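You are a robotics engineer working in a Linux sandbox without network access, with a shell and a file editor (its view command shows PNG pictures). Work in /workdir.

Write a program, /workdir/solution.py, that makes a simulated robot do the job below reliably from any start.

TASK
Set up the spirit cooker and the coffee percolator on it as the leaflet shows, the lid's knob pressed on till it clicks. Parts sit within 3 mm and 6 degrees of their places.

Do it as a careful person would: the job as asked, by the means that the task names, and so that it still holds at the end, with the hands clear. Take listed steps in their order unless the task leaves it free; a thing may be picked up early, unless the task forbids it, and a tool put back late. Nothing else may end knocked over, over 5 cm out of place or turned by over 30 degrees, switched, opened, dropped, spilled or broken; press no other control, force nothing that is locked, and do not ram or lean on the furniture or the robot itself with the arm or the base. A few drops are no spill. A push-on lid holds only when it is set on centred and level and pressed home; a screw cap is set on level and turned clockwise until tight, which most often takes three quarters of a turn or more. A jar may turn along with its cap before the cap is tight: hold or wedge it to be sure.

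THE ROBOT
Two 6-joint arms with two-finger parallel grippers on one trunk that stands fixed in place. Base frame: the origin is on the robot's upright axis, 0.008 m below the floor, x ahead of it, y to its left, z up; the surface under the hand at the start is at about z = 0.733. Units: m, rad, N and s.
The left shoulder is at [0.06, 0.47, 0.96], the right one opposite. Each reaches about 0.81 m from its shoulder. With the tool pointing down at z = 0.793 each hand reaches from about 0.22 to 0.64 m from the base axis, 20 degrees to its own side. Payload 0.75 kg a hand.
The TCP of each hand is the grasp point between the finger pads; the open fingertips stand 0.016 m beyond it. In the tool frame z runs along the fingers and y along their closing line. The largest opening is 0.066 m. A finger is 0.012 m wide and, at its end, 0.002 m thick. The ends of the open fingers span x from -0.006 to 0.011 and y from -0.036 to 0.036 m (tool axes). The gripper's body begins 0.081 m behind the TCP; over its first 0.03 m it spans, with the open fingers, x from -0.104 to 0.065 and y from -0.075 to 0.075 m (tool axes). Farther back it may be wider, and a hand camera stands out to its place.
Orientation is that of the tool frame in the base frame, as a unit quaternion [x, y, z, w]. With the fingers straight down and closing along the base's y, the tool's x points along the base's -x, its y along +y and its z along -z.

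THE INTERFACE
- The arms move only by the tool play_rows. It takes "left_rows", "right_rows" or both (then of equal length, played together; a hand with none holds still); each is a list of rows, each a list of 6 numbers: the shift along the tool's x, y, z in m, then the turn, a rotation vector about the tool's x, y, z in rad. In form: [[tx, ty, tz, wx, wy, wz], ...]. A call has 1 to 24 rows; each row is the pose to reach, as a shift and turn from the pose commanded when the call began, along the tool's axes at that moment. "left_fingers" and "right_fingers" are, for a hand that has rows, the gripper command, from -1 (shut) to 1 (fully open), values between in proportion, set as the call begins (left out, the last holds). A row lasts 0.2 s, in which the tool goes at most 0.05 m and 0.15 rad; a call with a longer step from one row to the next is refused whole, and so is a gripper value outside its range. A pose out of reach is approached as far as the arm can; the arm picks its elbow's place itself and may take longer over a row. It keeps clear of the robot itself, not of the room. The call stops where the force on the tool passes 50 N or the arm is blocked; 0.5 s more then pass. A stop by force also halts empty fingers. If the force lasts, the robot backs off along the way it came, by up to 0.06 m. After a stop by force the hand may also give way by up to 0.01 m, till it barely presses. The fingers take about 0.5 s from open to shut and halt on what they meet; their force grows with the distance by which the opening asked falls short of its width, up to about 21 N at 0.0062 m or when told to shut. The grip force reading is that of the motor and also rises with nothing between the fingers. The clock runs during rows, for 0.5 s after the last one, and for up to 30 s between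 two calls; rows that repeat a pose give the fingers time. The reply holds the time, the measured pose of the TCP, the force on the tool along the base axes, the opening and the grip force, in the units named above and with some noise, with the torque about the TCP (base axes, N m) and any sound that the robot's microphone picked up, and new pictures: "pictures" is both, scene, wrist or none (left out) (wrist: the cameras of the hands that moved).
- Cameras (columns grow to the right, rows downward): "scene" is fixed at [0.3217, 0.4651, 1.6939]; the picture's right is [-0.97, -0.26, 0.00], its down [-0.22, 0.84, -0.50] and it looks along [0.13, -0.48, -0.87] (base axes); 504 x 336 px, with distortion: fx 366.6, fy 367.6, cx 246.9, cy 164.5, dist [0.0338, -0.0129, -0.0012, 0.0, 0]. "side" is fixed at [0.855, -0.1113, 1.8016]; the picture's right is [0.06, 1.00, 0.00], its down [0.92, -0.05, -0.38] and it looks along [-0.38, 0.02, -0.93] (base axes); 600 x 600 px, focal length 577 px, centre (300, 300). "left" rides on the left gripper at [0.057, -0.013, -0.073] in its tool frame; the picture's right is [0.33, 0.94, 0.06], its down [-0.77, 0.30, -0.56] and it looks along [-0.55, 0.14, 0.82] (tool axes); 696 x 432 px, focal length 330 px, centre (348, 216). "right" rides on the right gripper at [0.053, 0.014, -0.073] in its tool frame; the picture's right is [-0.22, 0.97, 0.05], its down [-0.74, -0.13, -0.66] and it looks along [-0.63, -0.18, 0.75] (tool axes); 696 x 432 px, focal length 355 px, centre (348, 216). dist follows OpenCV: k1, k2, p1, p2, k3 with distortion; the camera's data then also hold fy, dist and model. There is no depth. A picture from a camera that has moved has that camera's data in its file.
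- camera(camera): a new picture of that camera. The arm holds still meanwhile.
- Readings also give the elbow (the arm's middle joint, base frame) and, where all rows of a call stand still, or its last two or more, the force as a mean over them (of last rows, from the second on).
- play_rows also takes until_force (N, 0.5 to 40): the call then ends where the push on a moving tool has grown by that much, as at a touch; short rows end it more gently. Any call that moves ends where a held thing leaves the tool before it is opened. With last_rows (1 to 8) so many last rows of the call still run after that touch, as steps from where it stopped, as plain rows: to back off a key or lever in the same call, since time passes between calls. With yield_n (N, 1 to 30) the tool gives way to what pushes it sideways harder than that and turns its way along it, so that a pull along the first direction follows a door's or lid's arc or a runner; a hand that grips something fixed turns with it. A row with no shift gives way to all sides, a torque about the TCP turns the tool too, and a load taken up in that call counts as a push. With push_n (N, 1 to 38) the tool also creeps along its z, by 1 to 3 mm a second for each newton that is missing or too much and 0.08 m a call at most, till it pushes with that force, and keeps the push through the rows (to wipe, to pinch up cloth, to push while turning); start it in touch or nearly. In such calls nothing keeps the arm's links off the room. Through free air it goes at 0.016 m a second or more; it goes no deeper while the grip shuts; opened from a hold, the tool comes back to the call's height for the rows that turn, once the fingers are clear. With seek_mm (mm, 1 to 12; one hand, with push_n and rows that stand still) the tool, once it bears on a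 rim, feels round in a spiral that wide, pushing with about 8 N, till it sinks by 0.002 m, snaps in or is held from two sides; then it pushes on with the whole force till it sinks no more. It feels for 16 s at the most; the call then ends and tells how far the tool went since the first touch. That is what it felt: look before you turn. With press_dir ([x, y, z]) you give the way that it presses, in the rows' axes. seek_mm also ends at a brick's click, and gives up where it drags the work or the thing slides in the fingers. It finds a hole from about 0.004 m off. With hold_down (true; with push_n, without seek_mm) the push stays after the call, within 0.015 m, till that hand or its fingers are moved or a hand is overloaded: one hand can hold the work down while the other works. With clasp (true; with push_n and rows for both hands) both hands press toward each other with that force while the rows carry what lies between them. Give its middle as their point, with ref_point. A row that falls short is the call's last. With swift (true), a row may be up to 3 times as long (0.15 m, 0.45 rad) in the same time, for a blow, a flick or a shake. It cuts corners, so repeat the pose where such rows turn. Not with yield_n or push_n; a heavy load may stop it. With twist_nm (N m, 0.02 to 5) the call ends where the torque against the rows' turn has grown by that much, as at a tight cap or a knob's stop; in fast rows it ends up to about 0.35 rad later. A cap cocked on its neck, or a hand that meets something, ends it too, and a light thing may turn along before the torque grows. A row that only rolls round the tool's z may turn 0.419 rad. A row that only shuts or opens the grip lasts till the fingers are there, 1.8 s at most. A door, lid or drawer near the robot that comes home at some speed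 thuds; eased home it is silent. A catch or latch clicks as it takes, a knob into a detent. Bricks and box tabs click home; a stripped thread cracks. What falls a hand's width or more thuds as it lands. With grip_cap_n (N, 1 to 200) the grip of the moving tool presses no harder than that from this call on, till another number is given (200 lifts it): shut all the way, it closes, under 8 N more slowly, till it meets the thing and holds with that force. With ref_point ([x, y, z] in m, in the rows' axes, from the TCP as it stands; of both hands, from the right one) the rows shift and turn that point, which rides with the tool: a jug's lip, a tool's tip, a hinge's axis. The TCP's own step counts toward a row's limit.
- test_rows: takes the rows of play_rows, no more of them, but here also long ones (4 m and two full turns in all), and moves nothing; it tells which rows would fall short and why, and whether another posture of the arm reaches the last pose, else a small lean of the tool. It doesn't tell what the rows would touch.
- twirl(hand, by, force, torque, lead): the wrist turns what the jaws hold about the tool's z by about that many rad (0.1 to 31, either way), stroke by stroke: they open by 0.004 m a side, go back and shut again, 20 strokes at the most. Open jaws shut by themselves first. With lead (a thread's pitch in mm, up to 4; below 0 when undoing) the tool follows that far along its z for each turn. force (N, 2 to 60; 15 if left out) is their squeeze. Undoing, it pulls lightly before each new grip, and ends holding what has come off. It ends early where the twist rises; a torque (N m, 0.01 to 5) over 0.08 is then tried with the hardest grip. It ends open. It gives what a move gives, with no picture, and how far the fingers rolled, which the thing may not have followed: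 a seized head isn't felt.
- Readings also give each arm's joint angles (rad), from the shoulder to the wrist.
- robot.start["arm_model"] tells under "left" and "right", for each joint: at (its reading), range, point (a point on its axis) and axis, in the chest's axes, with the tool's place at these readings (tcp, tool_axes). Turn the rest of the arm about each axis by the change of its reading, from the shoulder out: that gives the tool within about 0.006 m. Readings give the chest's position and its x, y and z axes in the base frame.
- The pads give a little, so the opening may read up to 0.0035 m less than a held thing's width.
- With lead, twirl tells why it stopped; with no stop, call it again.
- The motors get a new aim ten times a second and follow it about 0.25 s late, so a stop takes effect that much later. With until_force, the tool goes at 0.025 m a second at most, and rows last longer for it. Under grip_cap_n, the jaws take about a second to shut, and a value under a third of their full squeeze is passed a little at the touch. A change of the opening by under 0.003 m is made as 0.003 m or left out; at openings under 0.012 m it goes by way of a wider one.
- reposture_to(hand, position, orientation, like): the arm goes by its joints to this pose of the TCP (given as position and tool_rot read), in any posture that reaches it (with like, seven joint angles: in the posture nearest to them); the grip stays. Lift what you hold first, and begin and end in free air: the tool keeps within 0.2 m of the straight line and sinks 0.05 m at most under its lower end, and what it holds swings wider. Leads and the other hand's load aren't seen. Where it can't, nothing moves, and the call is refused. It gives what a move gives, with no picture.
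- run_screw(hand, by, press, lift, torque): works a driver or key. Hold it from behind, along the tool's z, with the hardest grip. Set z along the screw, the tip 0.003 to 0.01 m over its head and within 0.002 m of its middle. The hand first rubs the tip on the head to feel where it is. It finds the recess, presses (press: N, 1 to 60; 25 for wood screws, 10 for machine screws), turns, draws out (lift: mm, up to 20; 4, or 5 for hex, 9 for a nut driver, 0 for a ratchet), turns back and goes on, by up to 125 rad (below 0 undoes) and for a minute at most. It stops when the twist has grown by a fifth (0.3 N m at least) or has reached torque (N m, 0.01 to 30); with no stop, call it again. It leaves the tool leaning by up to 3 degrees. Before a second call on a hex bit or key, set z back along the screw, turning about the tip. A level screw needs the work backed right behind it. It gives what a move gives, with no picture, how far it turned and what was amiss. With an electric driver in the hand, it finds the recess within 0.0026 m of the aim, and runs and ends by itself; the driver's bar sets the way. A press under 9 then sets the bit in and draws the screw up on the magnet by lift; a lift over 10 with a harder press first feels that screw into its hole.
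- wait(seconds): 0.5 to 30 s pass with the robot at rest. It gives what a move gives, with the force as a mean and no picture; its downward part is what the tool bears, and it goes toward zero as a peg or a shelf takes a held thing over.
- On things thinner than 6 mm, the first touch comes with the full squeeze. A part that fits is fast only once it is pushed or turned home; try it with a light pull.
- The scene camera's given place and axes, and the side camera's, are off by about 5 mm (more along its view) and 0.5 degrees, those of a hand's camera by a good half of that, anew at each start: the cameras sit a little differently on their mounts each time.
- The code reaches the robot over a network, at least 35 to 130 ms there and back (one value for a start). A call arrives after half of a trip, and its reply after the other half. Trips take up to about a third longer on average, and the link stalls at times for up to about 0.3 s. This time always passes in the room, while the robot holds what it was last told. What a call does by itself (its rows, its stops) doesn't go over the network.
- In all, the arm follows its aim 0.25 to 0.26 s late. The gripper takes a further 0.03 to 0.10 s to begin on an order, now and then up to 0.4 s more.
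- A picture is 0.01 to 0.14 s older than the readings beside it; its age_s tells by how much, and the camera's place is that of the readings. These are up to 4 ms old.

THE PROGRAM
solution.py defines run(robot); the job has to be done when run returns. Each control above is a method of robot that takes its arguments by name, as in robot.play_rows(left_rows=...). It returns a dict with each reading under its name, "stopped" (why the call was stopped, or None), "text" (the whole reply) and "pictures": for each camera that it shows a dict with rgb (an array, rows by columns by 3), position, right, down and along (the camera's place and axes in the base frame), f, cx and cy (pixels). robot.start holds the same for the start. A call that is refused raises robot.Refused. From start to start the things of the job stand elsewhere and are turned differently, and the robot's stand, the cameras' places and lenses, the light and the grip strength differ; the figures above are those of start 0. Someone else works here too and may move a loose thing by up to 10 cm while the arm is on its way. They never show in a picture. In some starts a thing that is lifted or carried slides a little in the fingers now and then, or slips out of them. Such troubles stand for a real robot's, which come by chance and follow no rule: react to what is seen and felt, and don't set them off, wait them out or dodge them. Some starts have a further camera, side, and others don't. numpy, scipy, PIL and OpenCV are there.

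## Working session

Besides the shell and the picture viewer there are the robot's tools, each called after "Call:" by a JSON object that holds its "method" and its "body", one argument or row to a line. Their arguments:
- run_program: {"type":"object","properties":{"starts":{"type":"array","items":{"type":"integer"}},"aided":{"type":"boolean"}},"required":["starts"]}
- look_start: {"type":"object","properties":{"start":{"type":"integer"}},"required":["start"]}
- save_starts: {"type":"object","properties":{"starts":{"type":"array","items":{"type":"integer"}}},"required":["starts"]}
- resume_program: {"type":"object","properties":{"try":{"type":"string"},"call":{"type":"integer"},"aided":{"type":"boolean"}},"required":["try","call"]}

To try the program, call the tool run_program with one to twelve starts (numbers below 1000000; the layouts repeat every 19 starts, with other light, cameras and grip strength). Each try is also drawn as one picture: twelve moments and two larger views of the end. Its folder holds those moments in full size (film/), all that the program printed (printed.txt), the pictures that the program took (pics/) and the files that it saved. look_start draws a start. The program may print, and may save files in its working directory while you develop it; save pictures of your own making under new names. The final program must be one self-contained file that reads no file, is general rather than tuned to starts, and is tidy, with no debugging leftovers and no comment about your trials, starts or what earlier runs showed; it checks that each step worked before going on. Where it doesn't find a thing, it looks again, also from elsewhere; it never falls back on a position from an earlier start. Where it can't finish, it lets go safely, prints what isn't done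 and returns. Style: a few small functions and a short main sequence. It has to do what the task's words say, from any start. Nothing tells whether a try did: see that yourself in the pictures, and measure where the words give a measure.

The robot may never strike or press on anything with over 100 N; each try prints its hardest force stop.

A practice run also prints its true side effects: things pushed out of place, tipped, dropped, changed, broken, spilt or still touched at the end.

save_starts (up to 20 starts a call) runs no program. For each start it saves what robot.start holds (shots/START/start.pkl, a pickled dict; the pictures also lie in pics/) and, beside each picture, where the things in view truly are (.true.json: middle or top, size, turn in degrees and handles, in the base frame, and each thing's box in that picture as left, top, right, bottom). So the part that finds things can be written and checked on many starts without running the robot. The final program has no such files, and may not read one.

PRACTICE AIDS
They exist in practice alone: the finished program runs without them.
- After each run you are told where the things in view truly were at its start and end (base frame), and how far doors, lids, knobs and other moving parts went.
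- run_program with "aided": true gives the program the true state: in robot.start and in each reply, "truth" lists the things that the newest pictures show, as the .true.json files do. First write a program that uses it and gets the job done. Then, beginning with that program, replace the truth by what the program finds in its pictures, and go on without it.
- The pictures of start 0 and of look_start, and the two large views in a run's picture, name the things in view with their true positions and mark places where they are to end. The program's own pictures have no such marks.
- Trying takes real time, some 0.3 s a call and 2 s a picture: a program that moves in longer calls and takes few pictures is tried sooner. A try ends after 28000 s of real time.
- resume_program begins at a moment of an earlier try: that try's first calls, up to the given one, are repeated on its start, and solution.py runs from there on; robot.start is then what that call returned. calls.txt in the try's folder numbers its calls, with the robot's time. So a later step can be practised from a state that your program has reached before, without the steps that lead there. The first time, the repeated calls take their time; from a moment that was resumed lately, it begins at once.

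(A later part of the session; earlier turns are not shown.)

```bash
cd /workdir && cat src/10_geometry.py src/20_solids.py src/30_kinds.py src/40_belief.py src/50_picture.py
```

```text
"""Sets up the spirit cooker and the percolator on it.

Edge models of the parts are fitted to the hand cameras' pictures. One Kalman filter holds the
parts' poses together with the arms' calibration. Every part is picked, set into its seat and
looked at again before the next one is taken.
"""
from contextlib import suppress
from dataclasses import dataclass, field, replace
from functools import partial
from itertools import permutations

import cv2
import numpy as np
from numpy.linalg import inv, norm
from scipy.spatial import ConvexHull
from scipy.spatial.transform import Rotation

MM = 1e-3
X, Y, Z = range(3)


# ---------------------------------------------------------------- geometry (poses are 4 x 4)

def shift(x=0., y=0., z=0.):
    pose = np.eye(4)
    pose[:3, 3] = x, y, z
    return pose


def turn(axis, angle):
    """Rotation about a coordinate axis; an array of angles gives an array of poses."""
    pose = np.tile(np.eye(4), np.shape(angle) + (1, 1))
    i, j = (axis + 1) % 3, (axis + 2) % 3
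    pose[..., i, i] = pose[..., j, j] = np.cos(angle)
    pose[..., j, i], pose[..., i, j] = np.sin(angle), -np.sin(angle)
    return pose


def to_pose(vector):
    pose = shift(*vector[:3])
    pose[:3, :3] = Rotation.from_rotvec(vector[3:6]).as_matrix()
    return pose


def to_vector(pose):
    return np.r_[pose[:3, 3], Rotation.from_matrix(pose[:3, :3]).as_rotvec()]


def adjoint(pose):
    """Carries a small shift and turn from the pose's own axes to the outer ones."""
    result = np.kron(np.eye(2), pose[:3, :3])
    result[:3, 3:] = np.cross(pose[:3, 3], pose[:3, :3].T).T
    return result


def apply(pose, points):
    return np.asarray(points) @ pose[:3, :3].T + pose[:3, 3]


def unit(vectors):
    return vectors / (norm(vectors, axis=-1, keepdims=True) + 1e-12)


def spins(count):
    return turn(Z, np.arange(count) * 2 * np.pi / count)


def heading(pose):
    return np.arctan2(pose[..., 1, 0], pose[..., 0, 0])


def tilt(pose):
    return np.arccos(np.clip(pose[..., 2, 2], -1, 1))


def glide(start, ends, share):
    """Poses part of the way from a level pose to others."""
    poses = start @ turn(Z, share * heading(inv(start) @ ends))
    poses[..., :3, 3] += np.asarray(share)[..., None] * (ends - start)[..., :3, 3]
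    return poses


DOWN = turn(Y, np.pi)

# ---------------------------------------------------------------- solids (given in mm)

def trace(line):
    """Points about a millimetre apart along a polyline, and the steps between them."""
    line = np.array(line, float)
    points = np.vstack([np.linspace(a, b, int(norm(b - a)) + 1, endpoint=False)
                        for a, b in zip(line, line[1:])] + [line[-1:]]) * MM
    return np.c_[(points[1:] + points[:-1]) / 2, np.diff(points, axis=0)]


def circle(radius, z, count=160):
    angle = np.linspace(0, 2 * np.pi, count + 1)
    return np.c_[radius * np.cos(angle), radius * np.sin(angle), np.full(count + 1, z)]


class Lathe:
    """A turned body: its profile is (radius, z, whether that ring shows as an edge)."""

    def __init__(self, *profile):
        self.profile = np.array(profile)[:, :2] * MM
        self.wall = trace(self.profile / MM)
        rings = [circle(r, z, int(24 + 3 * r)) * MM for r, z, sharp in profile if sharp]
        self.rings = np.vstack([np.c_[ring[1:], np.diff(ring, axis=0)] for ring in rings] + [np.zeros((0, 6))])

    def edges(self, eye):
        """Rings and silhouette as rows of point and step."""
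        r, z, dr, dz = np.tile(self.wall, (2, 1)).T
        cosine = (r + (eye[2] - z) * dr / np.maximum(dz, 1e-9)) / np.hypot(*eye[:2])
        angle = np.arctan2(eye[1], eye[0]) + np.arccos(cosine.clip(-1, 1)) * np.repeat([1, -1], len(self.wall))
        c, s = np.cos(angle), np.sin(angle)
        return np.r_[self.rings, np.c_[r * c, r * s, z, dr * c, dr * s, dz][(abs(cosine) < 1) & (dz > 0)]]

    def hides(self, eye, points):
        ray, (r, z), (dr, dz) = points - eye, self.profile[:-1].T, np.diff(self.profile, axis=0).T + 1e-6
        r0, r1 = r + dr / dz * (eye[2] - z), dr / dz * ray[:, 2:]
        a = (ray[:, :2] ** 2).sum(1)[:, None] - r1 ** 2
        b = (ray[:, :2] @ eye[:2])[:, None] - r0 * r1
        square = b * b - a * (eye[:2] @ eye[:2] - r0 ** 2)
        along = (np.multiply.outer([-1, 1], np.sqrt(abs(square))) - b) / a
        height = (eye[2] + along * ray[:, 2:] - z) / dz
        return ((square > 0) & (abs(along - .5) < .5) & (abs(height - .5) < .5)).any((0, 2))


class Block:
    """A convex body and the lines on it that show as edges."""

    def __init__(self, corners, lines=()):
        self.planes = ConvexHull(np.array(corners) * MM).equations
        self.lines = np.vstack([trace(line) for line in lines] + [np.zeros((0, 6))])

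    def edges(self, eye):
        return self.lines

    def hides(self, eye, points):
        rate = (points - eye) @ self.planes[:, :3].T + 1e-12
        along = -(self.planes @ np.r_[eye, 1]) / rate
        return np.where(rate < 0, along, 0).max(1) < np.where(rate > 0, along, 1).min(1)


class Placed:
    """A solid at another pose."""

    def __init__(self, solid, pose):
        self.solid, self.pose, self.back = solid, pose, inv(pose)

    def edges(self, eye):
        edges = self.solid.edges(apply(self.back, eye))
        return np.c_[apply(self.pose, edges[:, :3]), edges[:, 3:] @ self.pose[:3, :3].T]

    def hides(self, eye, points):
        return self.solid.hides(apply(self.back, eye), apply(self.back, points))


def tube(radius, *way):
    """Cylinders along a way in the x-z plane."""
    return [Placed(Lathe((radius, 0, 0), (radius, np.hypot(x1 - x0, z1 - z0), 0)),
                   shift(x0 * MM, 0, z0 * MM) @ turn(Y, np.arctan2(x1 - x0, z1 - z0)))
            for (x0, z0), (x1, z1) in zip(way, way[1:])]


def socket(pose):
    def rectangle(x0, x1, y, z):
        return apply(pose, [(x0, -y, z), (x1, -y, z), (x1, y, z), (x0, y, z), (x0, -y, z)])
    foot, top = rectangle(36.4, 62.1, 5.2, 38.8), rectangle(36.4, 62.1, 5.2, 50)
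    return Block(np.r_[foot, top], [foot, top, rectangle(37.9, 60.7, 3.6, 50), *zip(foot[1:], top[1:])])


def plate(half, outline, pieces):
    """A flat part in the x-z plane; pieces are the corner numbers of its convex parts."""
    front, back = (np.insert(np.array(outline + outline[:1], float), 1, y, axis=1) for y in (-half, half))
    lines = [front, back, *zip(front[1:], back[1:])]
    return [Block(np.r_[front[piece], back[piece]], () if i else lines) for i, piece in enumerate(pieces)]
# ---------------------------------------------------------------- the parts (mm, at nominal size)

@dataclass(eq=False)
class Kind:
    name: str
    colour: str
    solids: list
    bulk: list              # upright rings that the hand must miss: x, y, top, inner and outer radius
    grip: tuple             # where the fingertips go: x, y, z; they close along y
    width: float            # thickness there
    opening: float          # of the fingers before and after
    seat: tuple = None      # the part that bears it, and its place on that one: x, z
    depth: float = 0        # how far it sinks from first touch to its seat
    symmetry: int = 0       # number of like turns about its axis; 0 if it is round
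    weight: float = 1       # at most, in N
    righted: object = None  # of a toppled part: what it is once turned back, and the pose of that in it
    stance: np.ndarray = field(default_factory=shift)

    def __post_init__(self):
        self.radius = (abs(self.bulk[0][0]) + self.bulk[0][4]) * MM
        self.height = max(ring[2] for ring in self.bulk) * MM
        # the headings that a search tries: small parts look quite different in each, large ones only in details
        self.aspects = spins(12 if self.symmetry and self.radius < .04 else 1)
        self.headings = spins(18)[:18 // self.symmetry if self.symmetry and self.radius > .04 else 1]


BASE = Kind('base', 'steel', [
    Lathe((72.5, 0, 1), (72.5, 29.1, 1), (69.4, 29.2, 1), (69.4, 37.1, 0), (66.8, 38.8, 1), (27, 38.8, 1),
          (25.7, 37.2, 1)), *map(socket, spins(3))],
    [(0, 0, 39, 25, 73)] + [(*apply(spin, (x, 0, 50)), 0, 7) for spin in spins(3) for x in (41, 49, 57)],
    (0, 49, 24), 45, 66, symmetry=3)
BURNER = Kind('burner', 'brass', [
    Lathe((0, 0, 0), (24.2, 0, 1), (24.2, 26.8, 0), (29, 26.8, 0), (29, 27.1, 1), (24.9, 27.1, 1),
          (24.9, 39.2, 1), (22.1, 42, 1), (16.3, 42, 1), (16.3, 27.7, 1), (0, 27.7, 0))],
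    [(0, 0, 42, 0, 29)], (0, 0, 31), 50, 66, (BASE, 0, 13), 26, weight=2)
REST = Kind('pot rest', 'black', plate(
    1.9, [(-3.6, 0), (15.5, 0), (15.5, 50), (8.7, 50), (4.8, 42.5), (4.8, 36.4), (-15.5, 36.4), (-15.5, 31),
          (-3.6, 21.2)], [[0, 1, 5, 8], [1, 2, 3, 4, 5], [5, 6, 7, 8]]),
    [(-13, 0, 37, 0, 3), (-7, 0, 37, 0, 3), (0, 0, 37, 0, 3), (7, 0, 50, 0, 3), (13, 0, 50, 0, 3)],
    (7, 0, 26), 4, 15, (BASE, 43.3, 38.8), 11.2, symmetry=1)
SHIELD = Kind('wind shield', 'orange', [Lathe((73, 0, 1), (73, 66, 1), (70, 66, 1), (70, 0, 1))],
              [(0, 0, 66, 70, 73)], (0, 71.5, 46), 3, 24, (BASE, 0, 29.2), 10, weight=2.5)
POT = Kind('pot', 'blue', [
    Lathe((0, 0, 0), (45.4, 0, 1), (45.9, 3, 0), (45.9, 97, 1), (43.7, 97, 1), (43.7, 3, 0), (0, 3, 0)),
    *tube(5.1, (46, 85), (70, 85), (76.7, 78), (76.7, 49), (70, 42.5), (46, 38.5)),
    *tube(4.6, (-45, 52), (-59.5, 67), (-67, 88.5))],
    [(0, 0, 97, 43.7, 46), (54, 0, 91, 0, 8), (65, 0, 91, 0, 8), (76, 0, 91, 0, 8), (-56, 0, 80, 0, 9), (-66, 0, 91, 0, 8)],
    (0, 44.8, 77), 3, 24, (BASE, 0, 75.2), 14, symmetry=1, weight=3.5)
STEM = Kind('stem', 'steel', [
    Lathe((0, 0, 0), (41.5, 0, 0), (41.5, 4, 1), (4.6, 14, 0), (4.6, 48, 0), (7.6, 48, 0), (7.6, 49, 1),
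          (4.6, 49, 0), (4.6, 85.7, 0), (3.4, 88, 1), (0, 88, 0))],
    [(0, 0, 14, 0, 42), (0, 0, 88, 0, 5)], (0, 0, 70), 9, 28, (POT, 0, 3), 94)
BASKET = Kind('basket', 'steel', [
    Lathe((0, 0, 0), (36.7, 0, 1), (36.7, 29, 1), (34.1, 29, 1), (34.1, 3, 1), (8.7, 3, 0), (8.7, 38.5, 1),
          (5.1, 38.5, 1), (5.1, 0, 0))],
    [(0, 0, 29, 0, 37), (0, 0, 39, 0, 9)], (0, 0, 23), 17, 32, (STEM, 0, 49), 45)
LID = Kind('lid', 'blue', [
    Lathe((42, 0, 0), (42, 8, 0), (47.4, 8, 0), (47.4, 10.5, 1), (12.1, 15.3, 1), (12.1, 29.1, 1),
          (8.6, 29.1, 1), (8.6, 34.2, 0), (7.2, 35.7, 1), (0, 35.7, 0))],
    [(0, 0, 16, 0, 48), (0, 0, 36, 0, 12)], (0, 0, 18), 24, 44, (POT, 0, 89), 8)
KNOB = Kind('knob', 'brass', [
    Lathe((0, 9, 0), (9, 9, 0), (9, 0, 1), (14, 0, 1), (14.5, 8.9, 0), (14.5, 14.6, 0), (10.7, 23, 1), (0, 23, 0))],
    [(0, 0, 23, 0, 15)], (0, 0, 5), 29, 48, (LID, 0, 29.1), 7)


def topple(kind, origin, rotation, top, radius, grip, **more):
    """The same part lying on another face, as a kind of its own."""
    stance = shift(*np.multiply(origin, MM)) @ rotation
    return replace(kind, solids=[Placed(solid, stance) for solid in kind.solids], bulk=[(0, 0, top, 0, radius)],
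                   grip=grip, symmetry=1, righted=kind, stance=stance, **more)


QUARTER = turn(Y, np.pi / 2)
KNOB_ON_SIDE = topple(KNOB, (-11.5, 0, 14.5), QUARTER, 29, 16, (.5, 0, 6.5))
BURNER_ON_SIDE = topple(BURNER, (-21, 0, 23.9), turn(Y, 1.41), 57, 33, (16.5, 0, 22))
TOPPLED = [KNOB_ON_SIDE, topple(KNOB_ON_SIDE, (-14, 0, 11.5), QUARTER, 23, 15, (.5, 0, 4)),
           BURNER_ON_SIDE, topple(BURNER_ON_SIDE, (-27, 0, 25), turn(Y, np.pi - 1.41), 42, 29, (.5, 0, 25)),
           topple(REST, (25, 0, 6), turn(Y, -1.31), 34, 25, (-2, 0, 9)),
           topple(REST, (-25, 0, 15.5), QUARTER, 31, 25, (3, 0, 7)),
           *(topple(REST, (-25, 0, 3), QUARTER @ spin, 5, 25, (8.7, 0, 0), width=31, opening=44) for spin in spins(4)[1::2])]
LEAFLET = [BASE, BURNER, REST, REST, REST, SHIELD, POT, STEM, BASKET, LID, KNOB]
RACK = 8 * MM
# ---------------------------------------------------------------- what is known, and how well

class Belief:
    """Kalman filter over the parts' common scale and the poses of all frames."""

    def __init__(self):
        self.frames, self.scale, self.cov = [], 1., np.array([[.03 ** 2]])

    @property
    def grow(self):
        return np.diag([self.scale] * 3 + [1])

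    def between(self, frame, other):
        """Pose of frame in other, and how that pose and the scale depend on the errors."""
        rate = adjoint(inv(frame.pose)) @ (frame.rate() - other.rate())
        return inv(other.pose) @ frame.pose, np.r_[rate, np.eye(1, len(self.cov))]

    def update(self, rate, error, noise):
        gain = self.cov @ rate.T @ inv(rate @ self.cov @ rate.T + noise)
        step, keep = gain @ error, np.eye(len(gain)) - gain @ rate
        self.cov = keep @ self.cov @ keep.T + gain @ noise @ gain.T
        self.scale += step[0]
        for frame in self.frames:
            frame.local = frame.local @ to_pose(step[frame.index])


class Frame:
    """A frame whose pose in its parent is uncertain; its joint, if it has one, is known."""

    def __init__(self, belief, parent, local, sigma):
        self.belief, self.parent, self.local, self.joint = belief, parent, local, shift()
        self.index = slice(len(belief.cov), len(belief.cov) + 6)
        belief.cov = np.pad(belief.cov, (0, 6))
        belief.frames.append(self)
        self.loosen(np.diag(sigma) ** 2)

    @property
    def pose(self):
        return (self.parent.pose @ self.local if self.parent else self.local) @ self.joint

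    def rate(self):
        rate = self.parent.rate() if self.parent else np.zeros((6, len(self.belief.cov)))
        rate[:, self.index] = adjoint(self.pose @ inv(self.joint))
        return rate

    def loosen(self, spread):
        self.belief.cov[self.index, self.index] += spread

    def forget(self, sigma, keep=0.):
        """Lets what is known of this frame's own error fade."""
        self.belief.cov[self.index] *= keep
        self.belief.cov[:, self.index] *= keep
        self.loosen(np.diag(sigma) ** 2 * (1 - keep ** 2))

    def attach(self, parent):
        """From now on the frame moves with another parent."""
        self.local, rate = self.belief.between(self, parent)
        change = np.eye(len(self.belief.cov))
        change[self.index] = rate[:6]
        self.parent, self.belief.cov = parent, change @ self.belief.cov @ change.T


class Part(Frame):
    def __init__(self, belief, table, kind):
        super().__init__(belief, table, shift(), np.zeros(6))
        self.kind, self.step, self.score, self.found, self.seated = kind, LEAFLET.index(kind), 0., False, False
        self.ray, self.confirmed = np.zeros(3), False       # along which it was seen; whether also from elsewhere
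        self.votes = np.zeros(120)                          # for each heading
        self.misses = 0                                     # pictures in a row that should have shown it
        self.known = None

    @property
    def root(self):
        """The lowest part of its stack."""
        return self.parent.root if isinstance(self.parent, Part) else self

    @property
    def sunk(self):
        """How far it has to rise to come free."""
        return 0 if self.root is self else self.kind.depth * MM * self.belief.scale

    @property
    def stance(self):
        return self.belief.grow @ self.kind.stance @ inv(self.belief.grow)

    def last_place(self):
        """Where it was when last seen for sure, if ever."""
        if self.confirmed:
            self.known = self.pose[:2, 3]
        return self.known

    def discard(self):
        """What was taken for this part is something else."""
        self.found, self.confirmed, self.score = False, False, 0.

    def turn_back(self):
        """From now on a toppled part counts as what it is when righted."""
        self.joint = self.stance
        self.attach(self.parent)
        self.joint, self.kind = shift(), self.kind.righted

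    def heading_clear(self):
        votes = np.roll(self.votes, -self.votes.argmax())
        return self.kind is not POT or votes[0] - votes[6:-5].max() > .04
# ---------------------------------------------------------------- pictures

@dataclass
class Fit:
    error: np.ndarray               # shift, turn and change of scale that bring the model onto the picture
    score: float = 0.               # share of the model's edges that the picture shows
    length: float = 0.              # of the model's edges, in pixels
    measured: np.ndarray = None     # the error by the picture alone
    noise: np.ndarray = None        # and its covariance


class Picture:
    """A picture with its edge points, indexed by place and direction."""
    BINS = 12

    def __init__(self, data):
        self.rgb, self.focal = data['rgb'].astype(np.float32), data['f']
        self.centre, self.size = np.array([data['cx'], data['cy']]) - .5, np.array(self.rgb.shape[1::-1])
        self.random = np.random.default_rng(0)
        smooth = cv2.GaussianBlur(np.sqrt(self.rgb + 10), (0, 0), .8)
        gx, gy = cv2.Scharr(smooth, -1, 1, 0) / 32, cv2.Scharr(smooth, -1, 0, 1) / 32
        xx, xy, yy = (gx * gx).sum(2), (gx * gy).sum(2), (gy * gy).sum(2)
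        strength, angle = np.sqrt((xx + yy + np.hypot(xx - yy, 2 * xy)) / 2), np.arctan2(2 * xy, xx - yy) / 2
        grid, normal = np.dstack(np.indices(angle.shape, np.float32)[::-1]), np.dstack([np.cos(angle), np.sin(angle)])
        before, after = (cv2.remap(strength, grid + side * normal, None, cv2.INTER_LINEAR) for side in (-1, 1))
        ridge = (strength > before) & (strength >= after) & (strength > .15)
        offset = (after - before)[ridge] / (2 * (2 * strength - before - after)[ridge])
        self.points = np.r_[[[1e4, 1e4]], grid[ridge] + offset[:, None] * normal[ridge]]
        self.weights = np.r_[0, np.minimum(1, strength[ridge] / .6)]
        self.nearest = np.zeros((2, self.BINS) + angle.shape, np.int32)
        for strong, direction in np.ndindex(2, self.BINS):
            chosen = ridge & (strength > .35 * strong) & (np.cos(2 * angle - direction * 2 * np.pi / self.BINS) > .7)
            labels = cv2.distanceTransformWithLabels(np.uint8(~chosen), cv2.DIST_L2, 5, labelType=cv2.DIST_LABEL_PIXEL)[1]
            self.nearest[strong, direction] = np.r_[0, np.flatnonzero(chosen[ridge]) + 1][labels]

    def project(self, points):
        return points[..., :2] / np.maximum(points[..., 2:], 1e-3) * self.focal + self.centre

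    def inside(self, pixels):
        return ((pixels > 3) & (pixels < self.size - 4)).all(-1)

    def coloured(self, colour):
        red, green, blue = np.moveaxis(cv2.blur(self.rgb, (2, 2)) + 4, 2, 0)
        return {'steel': (blue > .68 * red) & (blue < 1.25 * red) & (green > 50),
                'brass': (blue < .55 * red) & (green > .45 * red),
                'orange': (green < .62 * red) & (blue < .5 * red),
                'blue': blue > 1.08 * red,
                'black': np.maximum(red, blue) < .48 * np.percentile(red, 85)}[colour]

    def match(self, pixels, normals, reach):
        """For model points: distance to the nearest edge of their direction, and how well it fits."""
        column, row = np.moveaxis((pixels + .5).astype(int).clip(0, self.size - 1), -1, 0)
        direction = np.round(np.arctan2(normals[:, 1], normals[:, 0]) * self.BINS / np.pi).astype(int) % self.BINS
        index = self.nearest[int(reach > 2), direction, row, column]
        gap = self.points[index] - pixels
        across = gap[..., 0] * normals[:, 0] + gap[..., 1] * normals[:, 1]
        along = gap[..., 0] * normals[:, 1] - gap[..., 1] * normals[:, 0]
        return across, self.weights[index] * np.exp(-(across ** 2 + along ** 2 / 4) / (2 * reach ** 2))

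    def sample(self, pose, edges):
        """Evenly spread pixels on the edges, their normals, how they move with the pose, and the length."""
        start = self.project(apply(pose, edges[:, :3]))
        step = self.project(apply(pose, edges[:, :3] + edges[:, 3:])) - start
        length = np.cumsum(norm(step, axis=1))
        chosen = np.searchsorted(length, np.linspace(0, length[-1], int(np.clip(length[-1] / 3, 20, 160))))
        points, seen = edges[chosen, :3], apply(pose, edges[chosen, :3])
        rate = (pose[:2, :3] - (seen[:, :2] / seen[:, 2:])[..., None] * pose[2, :3]) * self.focal / seen[:, 2:, None]
        rate = np.dstack([rate, np.cross(points[:, None], rate), rate @ points[..., None]])
        return start[chosen], unit(step[chosen])[:, ::-1] * [1, -1], rate, length[-1]

    def fit(self, outline, pose, spread, rounds=2):
        """Fits outline(pose), a model's visible edges, starting from many guesses within the spread."""
        result, prior = Fit(np.zeros(7)), inv(spread)
        for again in range(rounds):
            moved = pose @ to_pose(result.error)
            edges = outline(moved) * (1 + result.error[6])
            if len(edges) < 25:
                return Fit(result.error)
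            pixels, normals, rate, length = self.sample(moved, edges)
            slope = (normals[:, None] @ rate)[:, 0]

            def rated(steps, reach):
                across, weight = self.match(pixels + np.tensordot(steps, rate, (1, 2)), normals, reach)
                total = steps + result.error
                return across, weight, weight.mean(1) - .002 * (total @ prior * total).sum(1)

            doubt = np.sqrt((slope @ spread * slope).sum(1).mean())
            narrow = min(1, 1.5 / doubt) if again else 1
            steps = self.random.normal(size=(int(np.clip(10 * (doubt * narrow) ** 2, 30, 900)), 7))
            steps = np.r_[np.zeros((1, 7)), steps @ np.linalg.cholesky(spread).T * narrow]
            wide = np.clip(doubt * narrow / 5, 1.5, 6)
            steps = steps[np.argsort(-rated(steps, wide)[2])[:12]]
            for reach in np.geomspace(wide, .8, 7):
                across, weight, _ = rated(steps, reach)
                weighted = slope.T * (weight / (2 * reach ** 2))[:, None]
                pull = weighted @ across[..., None] - ((steps + result.error) @ prior)[..., None]
                steps = steps + np.linalg.solve(weighted @ slope + prior, pull)[..., 0]
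            scores = rated(steps, 1.)[2]
            best = scores.argmax()
            error, noise = result.error + steps[best], inv(weighted[best] @ slope + np.eye(7))
            result = Fit(error, scores[best], length, error + noise @ prior @ error, noise)
        return result
```

```bash
cd /workdir && cat src/60_arm.py src/70_scene.py
```

```text
# ---------------------------------------------------------------- the arms

AXES = Z, Y, Y, Z, Y, Z
LINKS = [shift(), shift(), shift(.05955, 0, .3), shift(z=.3), shift(), shift(z=.1997)]
LINK_DOUBT = np.array([(4, 4, 4, 5, 5, 15), (0, 0, 0, 2, 15, 0), (1, 1, 1, 3, 15, 3), (1, 1, 1, 3, 3, 35),
                       (0, 0, 0, 3, 35, 0), (.5, .5, 1, 3, 3, 35)]) * MM
WOBBLE = np.array([.6, .6, .6, 4, 4, 4]) * MM
LIMITS = np.array([(-2.5, -1.5, .52, -2.9, .15, -3.), (2.5, 1.2, 2.9, 2.9, 2.18, 3.)])
PLAY = np.array([1, 12, 0, 0, 0, 0]) * MM            # how far friction makes each joint trail its aim
PAD = np.array([3.5, 0, 9]) * MM                     # where the fingers bear on a part
TIP = PAD + [0, 0, 7 * MM]
OPEN = 66 * MM
FINGER = [(10.5, -1, 17.5), (-2, -1, 17.5), (11, 3.5, 17.5), (-2, 3.5, 17.5), (21, 4, -42), (-23, 4, -42),
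          (24, 29, -42), (-23, 29, -42), (30, 28, -48), (30, 8, -48), (30, 28, -80), (-23, 4, -80)]
FINGER_EDGES = np.vstack([trace([(8.35, 0, 15.2), (-.1, 0, 15.1), (-20.47, 5.6, -42)]),
                          trace([(9.37, 1.95, 16.06), (21.42, 26.4, -42)])])
FINGERS = {side: [Block(np.multiply(FINGER, (1, side, 1)))] for side in (-1, 1)}
PALM = [Block([(x, y, z) for x, half in ((-104, 25), (-30, 75), (65, 75)) for y in (-half, half) for z in (-81, -150)])]


class Trouble(Exception):
    """A step did not go as planned."""


class OutOfReach(Trouble):
    """No hand can bring a part from where it is to where it belongs."""


class Arm:
    def __init__(self, robot, belief, side):
        self.robot, self.side, self.load, self.clicked, self.mishaps = robot, side, None, False, []
        self.sign = 1 if side == 'left' else -1
        self.shoulder = np.array([.06, .47 * self.sign, .96])
        self.links = [Frame(belief, None, shift(*self.shoulder), LINK_DOUBT[0])]
        for link, sigma in zip(LINKS[1:], LINK_DOUBT[1:]):
            self.links.append(Frame(belief, self.links[-1], link, sigma))
        self.tool = Frame(belief, self.links[-1], shift(), WOBBLE)
        self.lead, self.strain, self.last_view = np.zeros((3, 6))
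        self.read(robot.start)
        self.mount = inv(self.forward(self.angles)) @ self.camera_pose(robot.start['pictures'][side])
        self.camera = Frame(belief, self.tool, self.mount, np.array([2, 2, 4, 5, 5, 5]) * MM)

    @staticmethod
    def camera_pose(data):
        axes = Rotation.from_matrix(np.c_[data['right'], data['down'], data['along']])
        return to_pose(np.r_[data['position'], axes.as_rotvec()])

    def forward(self, angles, joints=6):
        """Pose that the robot itself reckons from the joint angles."""
        pose = shift(*self.shoulder)
        for i in range(joints):
            pose = pose @ LINKS[i] @ turn(AXES[i], angles[..., i])
        return pose

    def inverse(self, pose, least_elbow=LIMITS[0, 2]):
        """Joint angles for poses, elbow up; the arm stretches toward a pose that it cannot reach."""
        wrist = (pose @ inv(LINKS[5]))[..., :3, 3] - self.shoulder
        upper, crank, fore = norm(LINKS[2][:3, 3]), np.arctan2(*LINKS[2][[0, 2], 3]), LINKS[3][2, 3]
        bend = np.arccos(np.clip(((wrist ** 2).sum(-1) - upper ** 2 - fore ** 2) / (2 * upper * fore), -1, 1))
        (x, y, z), bend = np.moveaxis(wrist, -1, 0), np.maximum(bend, least_elbow - crank)
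        waist, elbow = np.arctan2(y, x), bend + crank
        lift = np.arctan2(np.hypot(x, y), z) - np.arctan2(fore * np.sin(bend), upper + fore * np.cos(bend)) - crank
        m = turn(Y, -lift - elbow) @ turn(Z, -waist) @ pose
        return np.stack([waist, lift, elbow, np.arctan2(m[..., 1, 2], m[..., 0, 2]), tilt(m),
                         np.arctan2(m[..., 2, 1], -m[..., 2, 0])], -1)

    def solve(self, pose):
        """Joint angles that truly bring the tool to the pose, by the calibration found so far."""
        angles = self.inverse(pose)
        for _ in range(5):
            reached = shift()
            for link, axis, angle in zip(self.links, AXES, angles):
                reached = reached @ link.local @ turn(axis, angle)
            angles = self.inverse(self.forward(angles) @ inv(reached @ self.tool.local) @ pose)
        return angles

    def set_angles(self, angles):
        self.angles = angles
        for link, axis, angle in zip(self.links, AXES, angles):
            link.joint = turn(axis, angle)

    def read(self, reply):
        rotation = Rotation.from_quat(reply[f'{self.side}_tool_rot']).as_rotvec()
        self.set_angles(self.inverse(to_pose(np.r_[reply[f'{self.side}_position'], rotation]), 0))
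        self.width, self.force = reply[f'{self.side}_width'], np.array(reply[f'{self.side}_force'])

    def picture(self):
        data = self.robot.camera(camera=self.side)['pictures'][self.side]
        self.set_angles(self.inverse(self.camera_pose(data) @ inv(self.mount), 0))
        keep = .85 * np.exp(-norm(self.angles - self.last_view) / 1.5)
        self.tool.forget(WOBBLE, keep)
        self.tool.local, self.last_view = to_pose(keep * to_vector(self.tool.local)), self.angles
        return Picture(data)

    def play(self, rows, opening=None, **options):
        """Plays rows; tells whether they were all in reach."""
        options[f'{self.side}_rows'] = np.array(rows).tolist()
        if opening is not None:
            options[f'{self.side}_fingers'] = float(np.clip(2 * opening / OPEN - 1, -1, 1))
        reply = self.robot.play_rows(**options)
        self.read(reply)
        self.clicked |= any(sound in str(reply.get('heard')) for sound in ('click', 'snap'))
        if reply['stopped']:
            self.lead = np.zeros(6)
            raise Trouble(f"the {self.side} arm was stopped: {reply['stopped']}")
        return 'out of reach' not in reply['text']

    def follow(self, path, opening=None):
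        """Moves through a list of joint angles, with each joint's aim leading by its friction."""
        aims, last = [self.angles + self.lead], self.angles
        for angles in np.clip(path, *LIMITS):
            self.lead, last = np.clip(self.lead + 6 * (angles - last), -PLAY, PLAY), angles
            way = self.forward(np.linspace(aims[-1], angles + self.lead, 9))
            steps = 8 * np.array([to_vector(inv(a) @ b) for a, b in zip(way, way[1:])])
            count = int(max(norm(steps[:, :3], axis=1).max() / .04, norm(steps[:, 3:], axis=1).max() / .135)) + 1
            aims += list(np.linspace(aims[-1], angles + self.lead, count + 1)[1:])
        poses = self.forward(np.array(aims))
        for i in range(0, len(poses) - 1, 24):
            if not self.play([to_vector(inv(poses[i]) @ pose) for pose in poses[i + 1:i + 25]], opening):
                if norm((self.forward(self.angles) - poses[-1])[:3, 3]) > .03:
                    raise Trouble(f'the {self.side} arm does not reach')
        self.lead = np.clip(aims[-1] - self.angles, -PLAY, PLAY)
        self.strain = self.strain + aims[-1] - self.angles - self.lead

    def steer(self, goal, point):
        """A small step toward a pose. Sideways errors of the point count most; the wrist takes them up."""
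        where = apply(self.tool.pose, point)
        axes = np.array([link.pose[:3, axis] for link, axis in zip(self.links, AXES)])
        rate = np.c_[np.cross(axes, [where - link.pose[:3, 3] for link in self.links]), axes].T
        error = np.r_[apply(goal, point) - where, to_vector(goal @ inv(self.tool.pose))[3:]] * [.6, .6, 1, .6, .6, .6]
        if norm(error[:3]) > .08 or norm(error[3:]) > .3:
            raise Trouble(f'the {self.side} hand is far off its way')
        scale = np.array([.3, .3, 1, 10, 10, 10, 8, 30, 30, 100, 100, 100]) * MM
        for _ in range(2):      # the second time without joints that are at their ends
            angles = self.angles + np.linalg.pinv(np.r_[rate, np.eye(6)] / scale[:, None])[:, :6] @ (error / scale[:6])
            rate[:, angles != angles.clip(*LIMITS)] = 0
        self.follow([angles])

    def relax(self):
        """Takes back what the aims have run ahead of joints that were held up."""
        self.lead, self.strain = self.lead + self.strain, np.zeros(6)
        self.follow([self.angles])

    def line(self, goal, pace=.015, opening=None):
        """Straight to a pose, by so much a row."""
        way = to_vector(inv(self.tool.pose) @ goal)
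        shares = np.linspace(0, 1, int(norm(way[:3]) / pace) + 2)[1:]
        self.follow([self.solve(self.tool.pose @ to_pose(share * way)) for share in shares], opening)

    def rise(self, height):
        self.line(shift(z=height) @ self.tool.pose, .008)

    def set_fingers(self, opening):
        self.play(np.zeros((4, 6)), opening)

    def holds(self, kind):
        return .4 * kind.width < self.width / MM < kind.width * 1.15 + 4

    def bodies(self):
        """Poses and solids of the hand."""
        pose = self.tool.pose
        return [(pose, PALM)] + [(pose @ shift(y=side * self.width / 2), FINGERS[side]) for side in FINGERS]
# ---------------------------------------------------------------- seeing

GOOD, SURE, PLAIN = .42, .55, .7        # least score of a fit where a part is expected, elsewhere, and far off
FILL = {'steel': .65, 'brass': .35, 'orange': .25, 'blue': .5, 'black': .55}     # usual share of the colour
SLACK = np.diag(np.array([2, 2, .3, 5, 5, 30, 0]) * MM) ** 2        # how a part may shift unnoticed
JOLT = np.diag(np.array([6, 6, 4, 130, 130, 50, 0]) * MM) ** 2      # and how when it is knocked or slips


class Scene:
    def __init__(self, robot):
        self.belief = Belief()
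        self.table = Frame(self.belief, None, shift(z=.728), [0, 0, .012, 0, 0, 0])
        self.arms = [Arm(robot, self.belief, side) for side in ('left', 'right')]
        self.parts = [Part(self.belief, self.table, kind) for kind in LEAFLET]
        self.rack, self.border, self.station, self.pictures = [], None, None, 0

    def note_table(self):
        """The table reaches at least as far as the parts lie; the rests stand on a rack."""
        self.parts[2:5] = rests = sorted(self.parts[2:5], key=lambda part: -abs(part.pose[1, 3]))
        x, y = np.array([apply(part.pose, [.005, 0, 0])[:2] for part in rests]).T
        ends = max(y.max() - .115, y.mean() - .07), min(y.min() + .115, y.mean() + .07)
        self.rack = [(x.mean(), along, .036) for along in np.linspace(*ends, 6)]
        self.border = ConvexHull([apply(part.pose @ spin, [part.kind.radius, 0, 0])[:2]
                                  for part in self.parts for spin in spins(12)]).equations

    def part(self, kind):
        return next(part for part in self.parts if part.kind is kind)

    def stack(self):
        """The base with all that it bears, as one kind of thing."""
        base, grow = self.part(BASE), self.belief.grow
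        if not any(part.parent is base for part in self.parts):
            return BASE
        kind = replace(BASE, colour='orange' if self.part(SHIELD).root is base else 'steel', solids=[
            Placed(solid, inv(base.pose @ grow) @ part.pose @ grow)
            for part in self.parts if part.root is base for solid in part.kind.solids])
        kind.aspects, kind.headings = turn(Z, [heading(base.pose)]), spins(1)
        return kind

    def top(self, part):
        """Height of a part's top, with all that it bears."""
        return max([part.pose[2, 3] + part.kind.height * self.belief.scale]
                   + [self.top(other) for other in self.parts if other.parent is part])

    def off_axis(self, pose):
        return (pose - self.part(BASE).pose)[:2, 3]

    def reach(self, spots):
        """How far points on the table are from the nearer shoulder."""
        return np.min([norm(spots - arm.shoulder[:2], axis=-1) for arm in self.arms], 0)

    def clicked(self):
        return any(arm.clicked for arm in self.arms)

    def holder(self, part):
        return next((arm for arm in self.arms if arm.load is part), None)

    def other(self, arm):
        return self.arms[arm is self.arms[0]]

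    def take(self, arm, part, grip):
        """The shut fingers have centred the part and turned it flat against them."""
        part.attach(arm.tool)
        pads = adjoint(inv(part.local) @ shift(*PAD))
        part.loosen(pads @ np.diag(np.array([.6, 3, .6, 50, 25, 50]) * MM) ** 2 @ pads.T)
        error = to_vector(shift(*-PAD) @ inv(grip) @ inv(part.local) @ shift(*PAD))
        rate = inv(pads) @ np.eye(len(self.belief.cov))[part.index]
        self.belief.update(rate[[1, 3, 5]], error[[1, 3, 5]], np.diag([.3 * MM, .02, .015]) ** 2)
        part.loosen(pads @ np.diag(np.array([.5, .1, .5, 1 + 800 * abs(grip[:2, 3] @ grip[:2, 1]), 25, 5]) * MM) ** 2 @ pads.T)
        arm.load, part.seated = part, False
        if part.kind is KNOB:
            arm.clicked = self.other(arm).clicked = False

    def leave(self, arm, bearer):
        """The part is let go on its bearer; both may have shifted a little."""
        part, arm.load = arm.load, None
        part.misses = 2
        if part.kind.righted and tilt(part.pose) > .7:
            part.turn_back()
        part.attach(bearer)
        part.loosen(np.diag(np.array([1.2, 1.2, 1.5, 30, 30, 30]) * MM) ** 2)
        if bearer is self.table:
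            part.local = shift(*part.local[:2, 3]) @ turn(Z, heading(part.local))
            part.forget([.005, .005, .0003, .002, .002, .05])
        else:
            self.part(BASE).loosen(np.diag(np.array([1, 1, 0, 0, 0, 15]) * MM) ** 2)

    def look(self, arm):
        """Takes a picture, corrects the belief by it and returns the parts that it shows."""
        self.pictures += 1
        return Sight(self, arm).study()


class Sight:
    """One picture of the scene."""

    def __init__(self, scene, arm):
        self.scene, self.belief, self.arm, self.picture = scene, scene.belief, arm, arm.picture()

    def study(self):
        if self.arm.width > .06:
            self.check_fingers()
        base, pot, stack = self.scene.part(BASE), self.scene.part(POT), self.scene.stack()
        parts = sorted((part for part in self.scene.parts if not (pot.seated and part.kind in (BURNER, REST))),
                       key=lambda part: -part.kind.radius)
        if stack is not BASE and base.found:
            fit, shown, *_ = self.measure(base, self.outline(stack), SLACK)
            base.found = shown < 1.5 or fit.score > .36
        seen = [part for part in parts if (part.root.found or part is part.root) and (part.found or part.confirmed)
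                and self.track(part)]
        missing = {stack if part is base else LEAFLET[part.step]: None for part in parts if not part.found}
        if self.scene.rack or self.scene.pictures > 20:     # what is missing by now may have toppled
            missing |= {kind: part for part in parts for kind in TOPPLED if not part.found and kind.name == part.kind.name}
        finds = sorted((find for item in missing.items() for find in self.search(*item)), key=lambda find: -find[0])
        seen += [part for find in finds if (part := self.adopt(*find))]
        for part, twin in permutations([part for part in parts if part.kind is REST], 2):
            if twin.found and part.score <= twin.score and norm((part.pose - twin.pose)[:3, 3]) < .012:
                part.discard()
        if pot in seen and not pot.heading_clear():
            self.vote(pot)
        return seen

    def outline(self, kind, but=None, only=None):
        """Function that gives a kind's edges at a pose, less those that something hides."""
        back, grow = inv(self.arm.camera.pose), self.belief.grow
        hands = [(inv(back @ pose), solids) for arm in self.scene.arms for pose, solids in arm.bodies()]
        others = [(back @ part.pose @ grow, part) for part in self.scene.parts if part.found and part.root.found
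                  and part is not but and (but or part in [arm.load for arm in self.scene.arms])]

        def visible(pose, alone=False):
            pose = pose @ grow
            edges = np.vstack([solid.edges(inv(pose)[:3, 3]) for solid in only or kind.solids])
            points = apply(pose, edges[:, :3])
            rays = unit(points)
            points -= .7 * MM * rays
            shown = np.flatnonzero(self.picture.inside(self.picture.project(points)) | alone)
            near = [(inv(where), part.kind.solids) for where, part in others
                    if norm(np.cross(rays[::5], where[:3, 3]), axis=1).min() < np.hypot(part.kind.radius, part.kind.height)]
            for into, solids in (hands + near) * (not alone) + [(inv(pose), kind.solids)]:
                for solid in solids:
                    shown = shown[~solid.hides(into[:3, 3], apply(into, points[shown]))]
            return edges[shown] * self.belief.scale
        return visible

    def check_fingers(self):
        """The open fingers show where the camera sits on the hand."""
        edges = FINGER_EDGES + [0, self.arm.width / 2, 0, 0, 0, 0]
        edges = np.r_[edges, edges * [1, -1, 1, 1, -1, 1]]
        pose, rate = self.belief.between(self.arm.tool, self.arm.camera)
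        edges, rate[6] = edges[self.picture.inside(self.picture.project(apply(pose, edges[:, :3])))], 0
        noise = np.diag(np.array([.2, .2, .3, 3, 3, 3, 1]) * MM) ** 2
        fit = self.picture.fit(lambda _: edges, pose, rate @ self.belief.cov @ rate.T + noise, 3)
        if fit.score > .5:
            self.belief.update(rate, fit.measured, fit.noise + noise)

    def measure(self, part, outline, slack):
        """Fit near the part's pose; how much of it shows, in turns round it; rate and noise for the filter."""
        pose, rate = self.belief.between(part, self.arm.camera)
        noise = np.diag(np.r_[1, 1, 2, [1 / part.kind.radius] * 4] * .15 * MM) ** 2
        fit = self.picture.fit(outline, pose, rate @ self.belief.cov @ rate.T + noise + slack, 3)
        return fit, fit.length * pose[2, 3] / self.picture.focal / (2 * np.pi * part.kind.radius), rate, noise

    def track(self, part):
        """Measures a part where it is expected. One that should show on the table and does not is lost."""
        outline, loose = self.outline(part.kind, part), part.parent is self.scene.table
        fit, shown, rate, noise = self.measure(part, outline, SLACK)
        if not loose and shown > .8 and fit.score < .65:
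            wide = self.measure(part, outline, JOLT)[0]
            if wide.score > max(SURE, fit.score + .12) and wide.length > .7 * fit.length:
                fit = wide
                part.loosen(JOLT[:6, :6])
        mistakable = part.kind is REST and rate[1] @ self.belief.cov @ rate[1] > (6 * MM) ** 2 and loose
        if (shown < .5 and fit.length < 120) or fit.score < (GOOD if part.found else SURE) or mistakable:
            part.misses += int(shown > .8)
            part.found = part.found and not (shown > .8 and loose)
            return False
        if fit.measured @ inv(rate @ self.belief.cov @ rate.T + noise + fit.noise) @ fit.measured > 22:
            if shown < .8 and fit.length < 300:     # too little of it shows to tell that it has moved
                return False
            part.loosen(SLACK[:6, :6])
        self.belief.update(rate, fit.measured, fit.noise + noise)
        ray = unit((part.pose - self.arm.camera.pose)[:3, 3])
        if norm(ray - part.ray) > .3 and fit.score > SURE:
            part.ray, part.confirmed = ray, True
        part.score, part.found, part.misses = fit.score, True, 0
        return True

    def vote(self, pot):
        """Handle and spout are small beside the pot's body, so they alone vote on its heading."""
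        outline, turns = self.outline(POT, pot, POT.solids[1:]), spins(len(pot.votes))
        pot.local = pot.local @ turn(Z, -heading(pot.local))
        for i, pose in enumerate(inv(self.arm.camera.pose) @ pot.pose @ turns):
            if len(edges := outline(pose)):
                pixels, normals, _, length = self.picture.sample(pose, edges)
                pot.votes[i] += (self.picture.match(pixels, normals, 1.8)[1].mean() - .35) * length * pose[2, 3] / self.picture.focal
        pot.local = pot.local @ turns[pot.votes.argmax()]
        pot.forget([.005, .005, .0003, .002, .002, .03])
        self.track(pot)

    def search(self, kind, part=None):
        """Scores and poses of what looks like this kind, anywhere on the table."""
        picture, outline, mask = self.picture, self.outline(kind, part), self.picture.coloured(kind.colour)
        table = inv(self.arm.camera.pose) @ self.scene.table.pose
        spread = np.diag(np.array([18, 18, 6, 20, 100 if kind.righted else 20, 200, 5]) * MM) ** 2
        rough = []
        for x, y in np.mgrid[.2:.86:.05, -.8:.61:.05].reshape(2, -1).T:
            pose = table @ shift(x, y, RACK * (kind is REST))
            middle = apply(pose, [0, 0, kind.height / 2])
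            pixel, zoom = picture.project(middle), picture.focal / middle[2]
            if picture.inside(pixel) and norm(middle) < .6 and self.scene.reach([x, y]) < .78:
                low, high = (np.int32(pixel + side * zoom * (.025 + kind.radius / 2)).clip(0) for side in (-1, 1))
                if mask[low[1]:high[1], low[0]:high[0]].sum() > (.5 * zoom * kind.radius) ** 2:
                    rough += [self.rate(kind, outline, mask, pose @ spin, spread, 1) for spin in kind.aspects]
        spread[:2, :2] /= 50
        finds = []
        for score, _, pose in sorted(rough, key=lambda find: -find[0])[:15]:
            if score > .3 and (len(kind.aspects) > 1 or all(norm((pose - other)[:3, 3]) > .01 for *_, other in finds)):
                finds.append(max((self.rate(kind, outline, mask, pose @ spin, spread, 3) for spin in kind.headings),
                                 key=lambda find: find[0]))
        return [find for find in finds if find[0] > SURE]

    def rate(self, kind, outline, mask, pose, spread, rounds):
        """Fits a kind near a pose; the score also asks for its colour and for a telling view."""
        fit = self.picture.fit(outline, pose, spread, rounds)
        pose = pose @ to_pose(fit.error)
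        if fit.score < .3 or not len(edges := outline(pose)):
            return 0., kind, pose
        area = np.zeros(mask.shape, np.uint8)
        cv2.fillConvexPoly(area, cv2.convexHull(np.int32(self.picture.project(apply(pose, edges[:, :3])) + .5)), 1)
        factors = [mask[area > 0].mean() / FILL[kind.colour], len(edges) / len(outline(pose, alone=True)) / .85]
        if kind.righted:                # it is the less likely case
            factors.append(.88 * (fit.score > .75))
        if kind.name == REST.name:      # it stands out from a light ground; seen edge on, it is like a joint between planks
            around = cv2.dilate(area, np.ones((9, 9), np.uint8)) > area
            factors += [(1 - mask[around].mean()) / .6, abs(unit(pose[:3, 3]) @ (pose @ kind.stance)[:3, 1]) / .2]
        if kind is STEM:        # unlike the basket, it has no dark bore at its top
            column, row = np.int32(self.picture.project(apply(pose, [0, 0, kind.height])) + .5).clip(0, self.picture.size - 1)
            factors.append(self.picture.rgb[row, column].sum() / self.picture.rgb[area > 0].sum(1).mean() / .7)
        return fit.score * np.minimum(factors, 1).prod(), kind, pose

    def adopt(self, score, kind, pose):
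        """Puts a missing part where something like it was found, unless a likelier part is there."""
        part = next((part for part in self.scene.parts if part.kind.name == kind.name and not part.found), None)
        world = self.arm.camera.pose @ pose
        rivals = [other for other in self.scene.parts if other.found and other.root.found
                  and norm((other.pose - world)[:2, 3]) < .85 * max(kind.radius, other.kind.radius) and not kind.righted]
        if not part or any(other.kind is kind or other.parent is not self.scene.table or other.score > score
                           for other in rivals):
            return None
        if part.last_place() is not None and norm(world[:2, 3] - part.known) > .2 and score < PLAIN:
            return None
        for other in rivals:
            other.discard()
        part.parent, part.confirmed, part.votes[:] = self.scene.table, False, 0
        part.seated = kind not in LEAFLET + TOPPLED     # the base, bearing parts
        part.kind = BASE if part.seated else kind
        part.ray = unit((world - self.arm.camera.pose)[:3, 3])
        part.local = shift(*world[:2, 3], RACK * self.belief.scale * (kind is REST)) @ turn(Z, heading(world))
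        part.forget([.04, .04, .0003, .002, .002, .2 if kind.symmetry else 1e-4])
        if kind.name == REST.name and self.scene.rack:      # it may now be on the rack, beside it or across its edge
            part.loosen(np.diag([0, 0, .005, .05, .1, 0]) ** 2)
        expected, rate = self.belief.between(part, self.arm.camera)
        self.belief.update(rate[:3], to_vector(inv(expected) @ pose)[:3], np.eye(3) * .002 ** 2
                           + np.outer(*[inv(pose)[:3, 3]] * 2) * .03 ** 2)
        part.found = True
        part.found = any([self.track(member) for member in self.scene.parts if member.root is part])
        part.confirmed = part.seated
        return part if part.found else None
```

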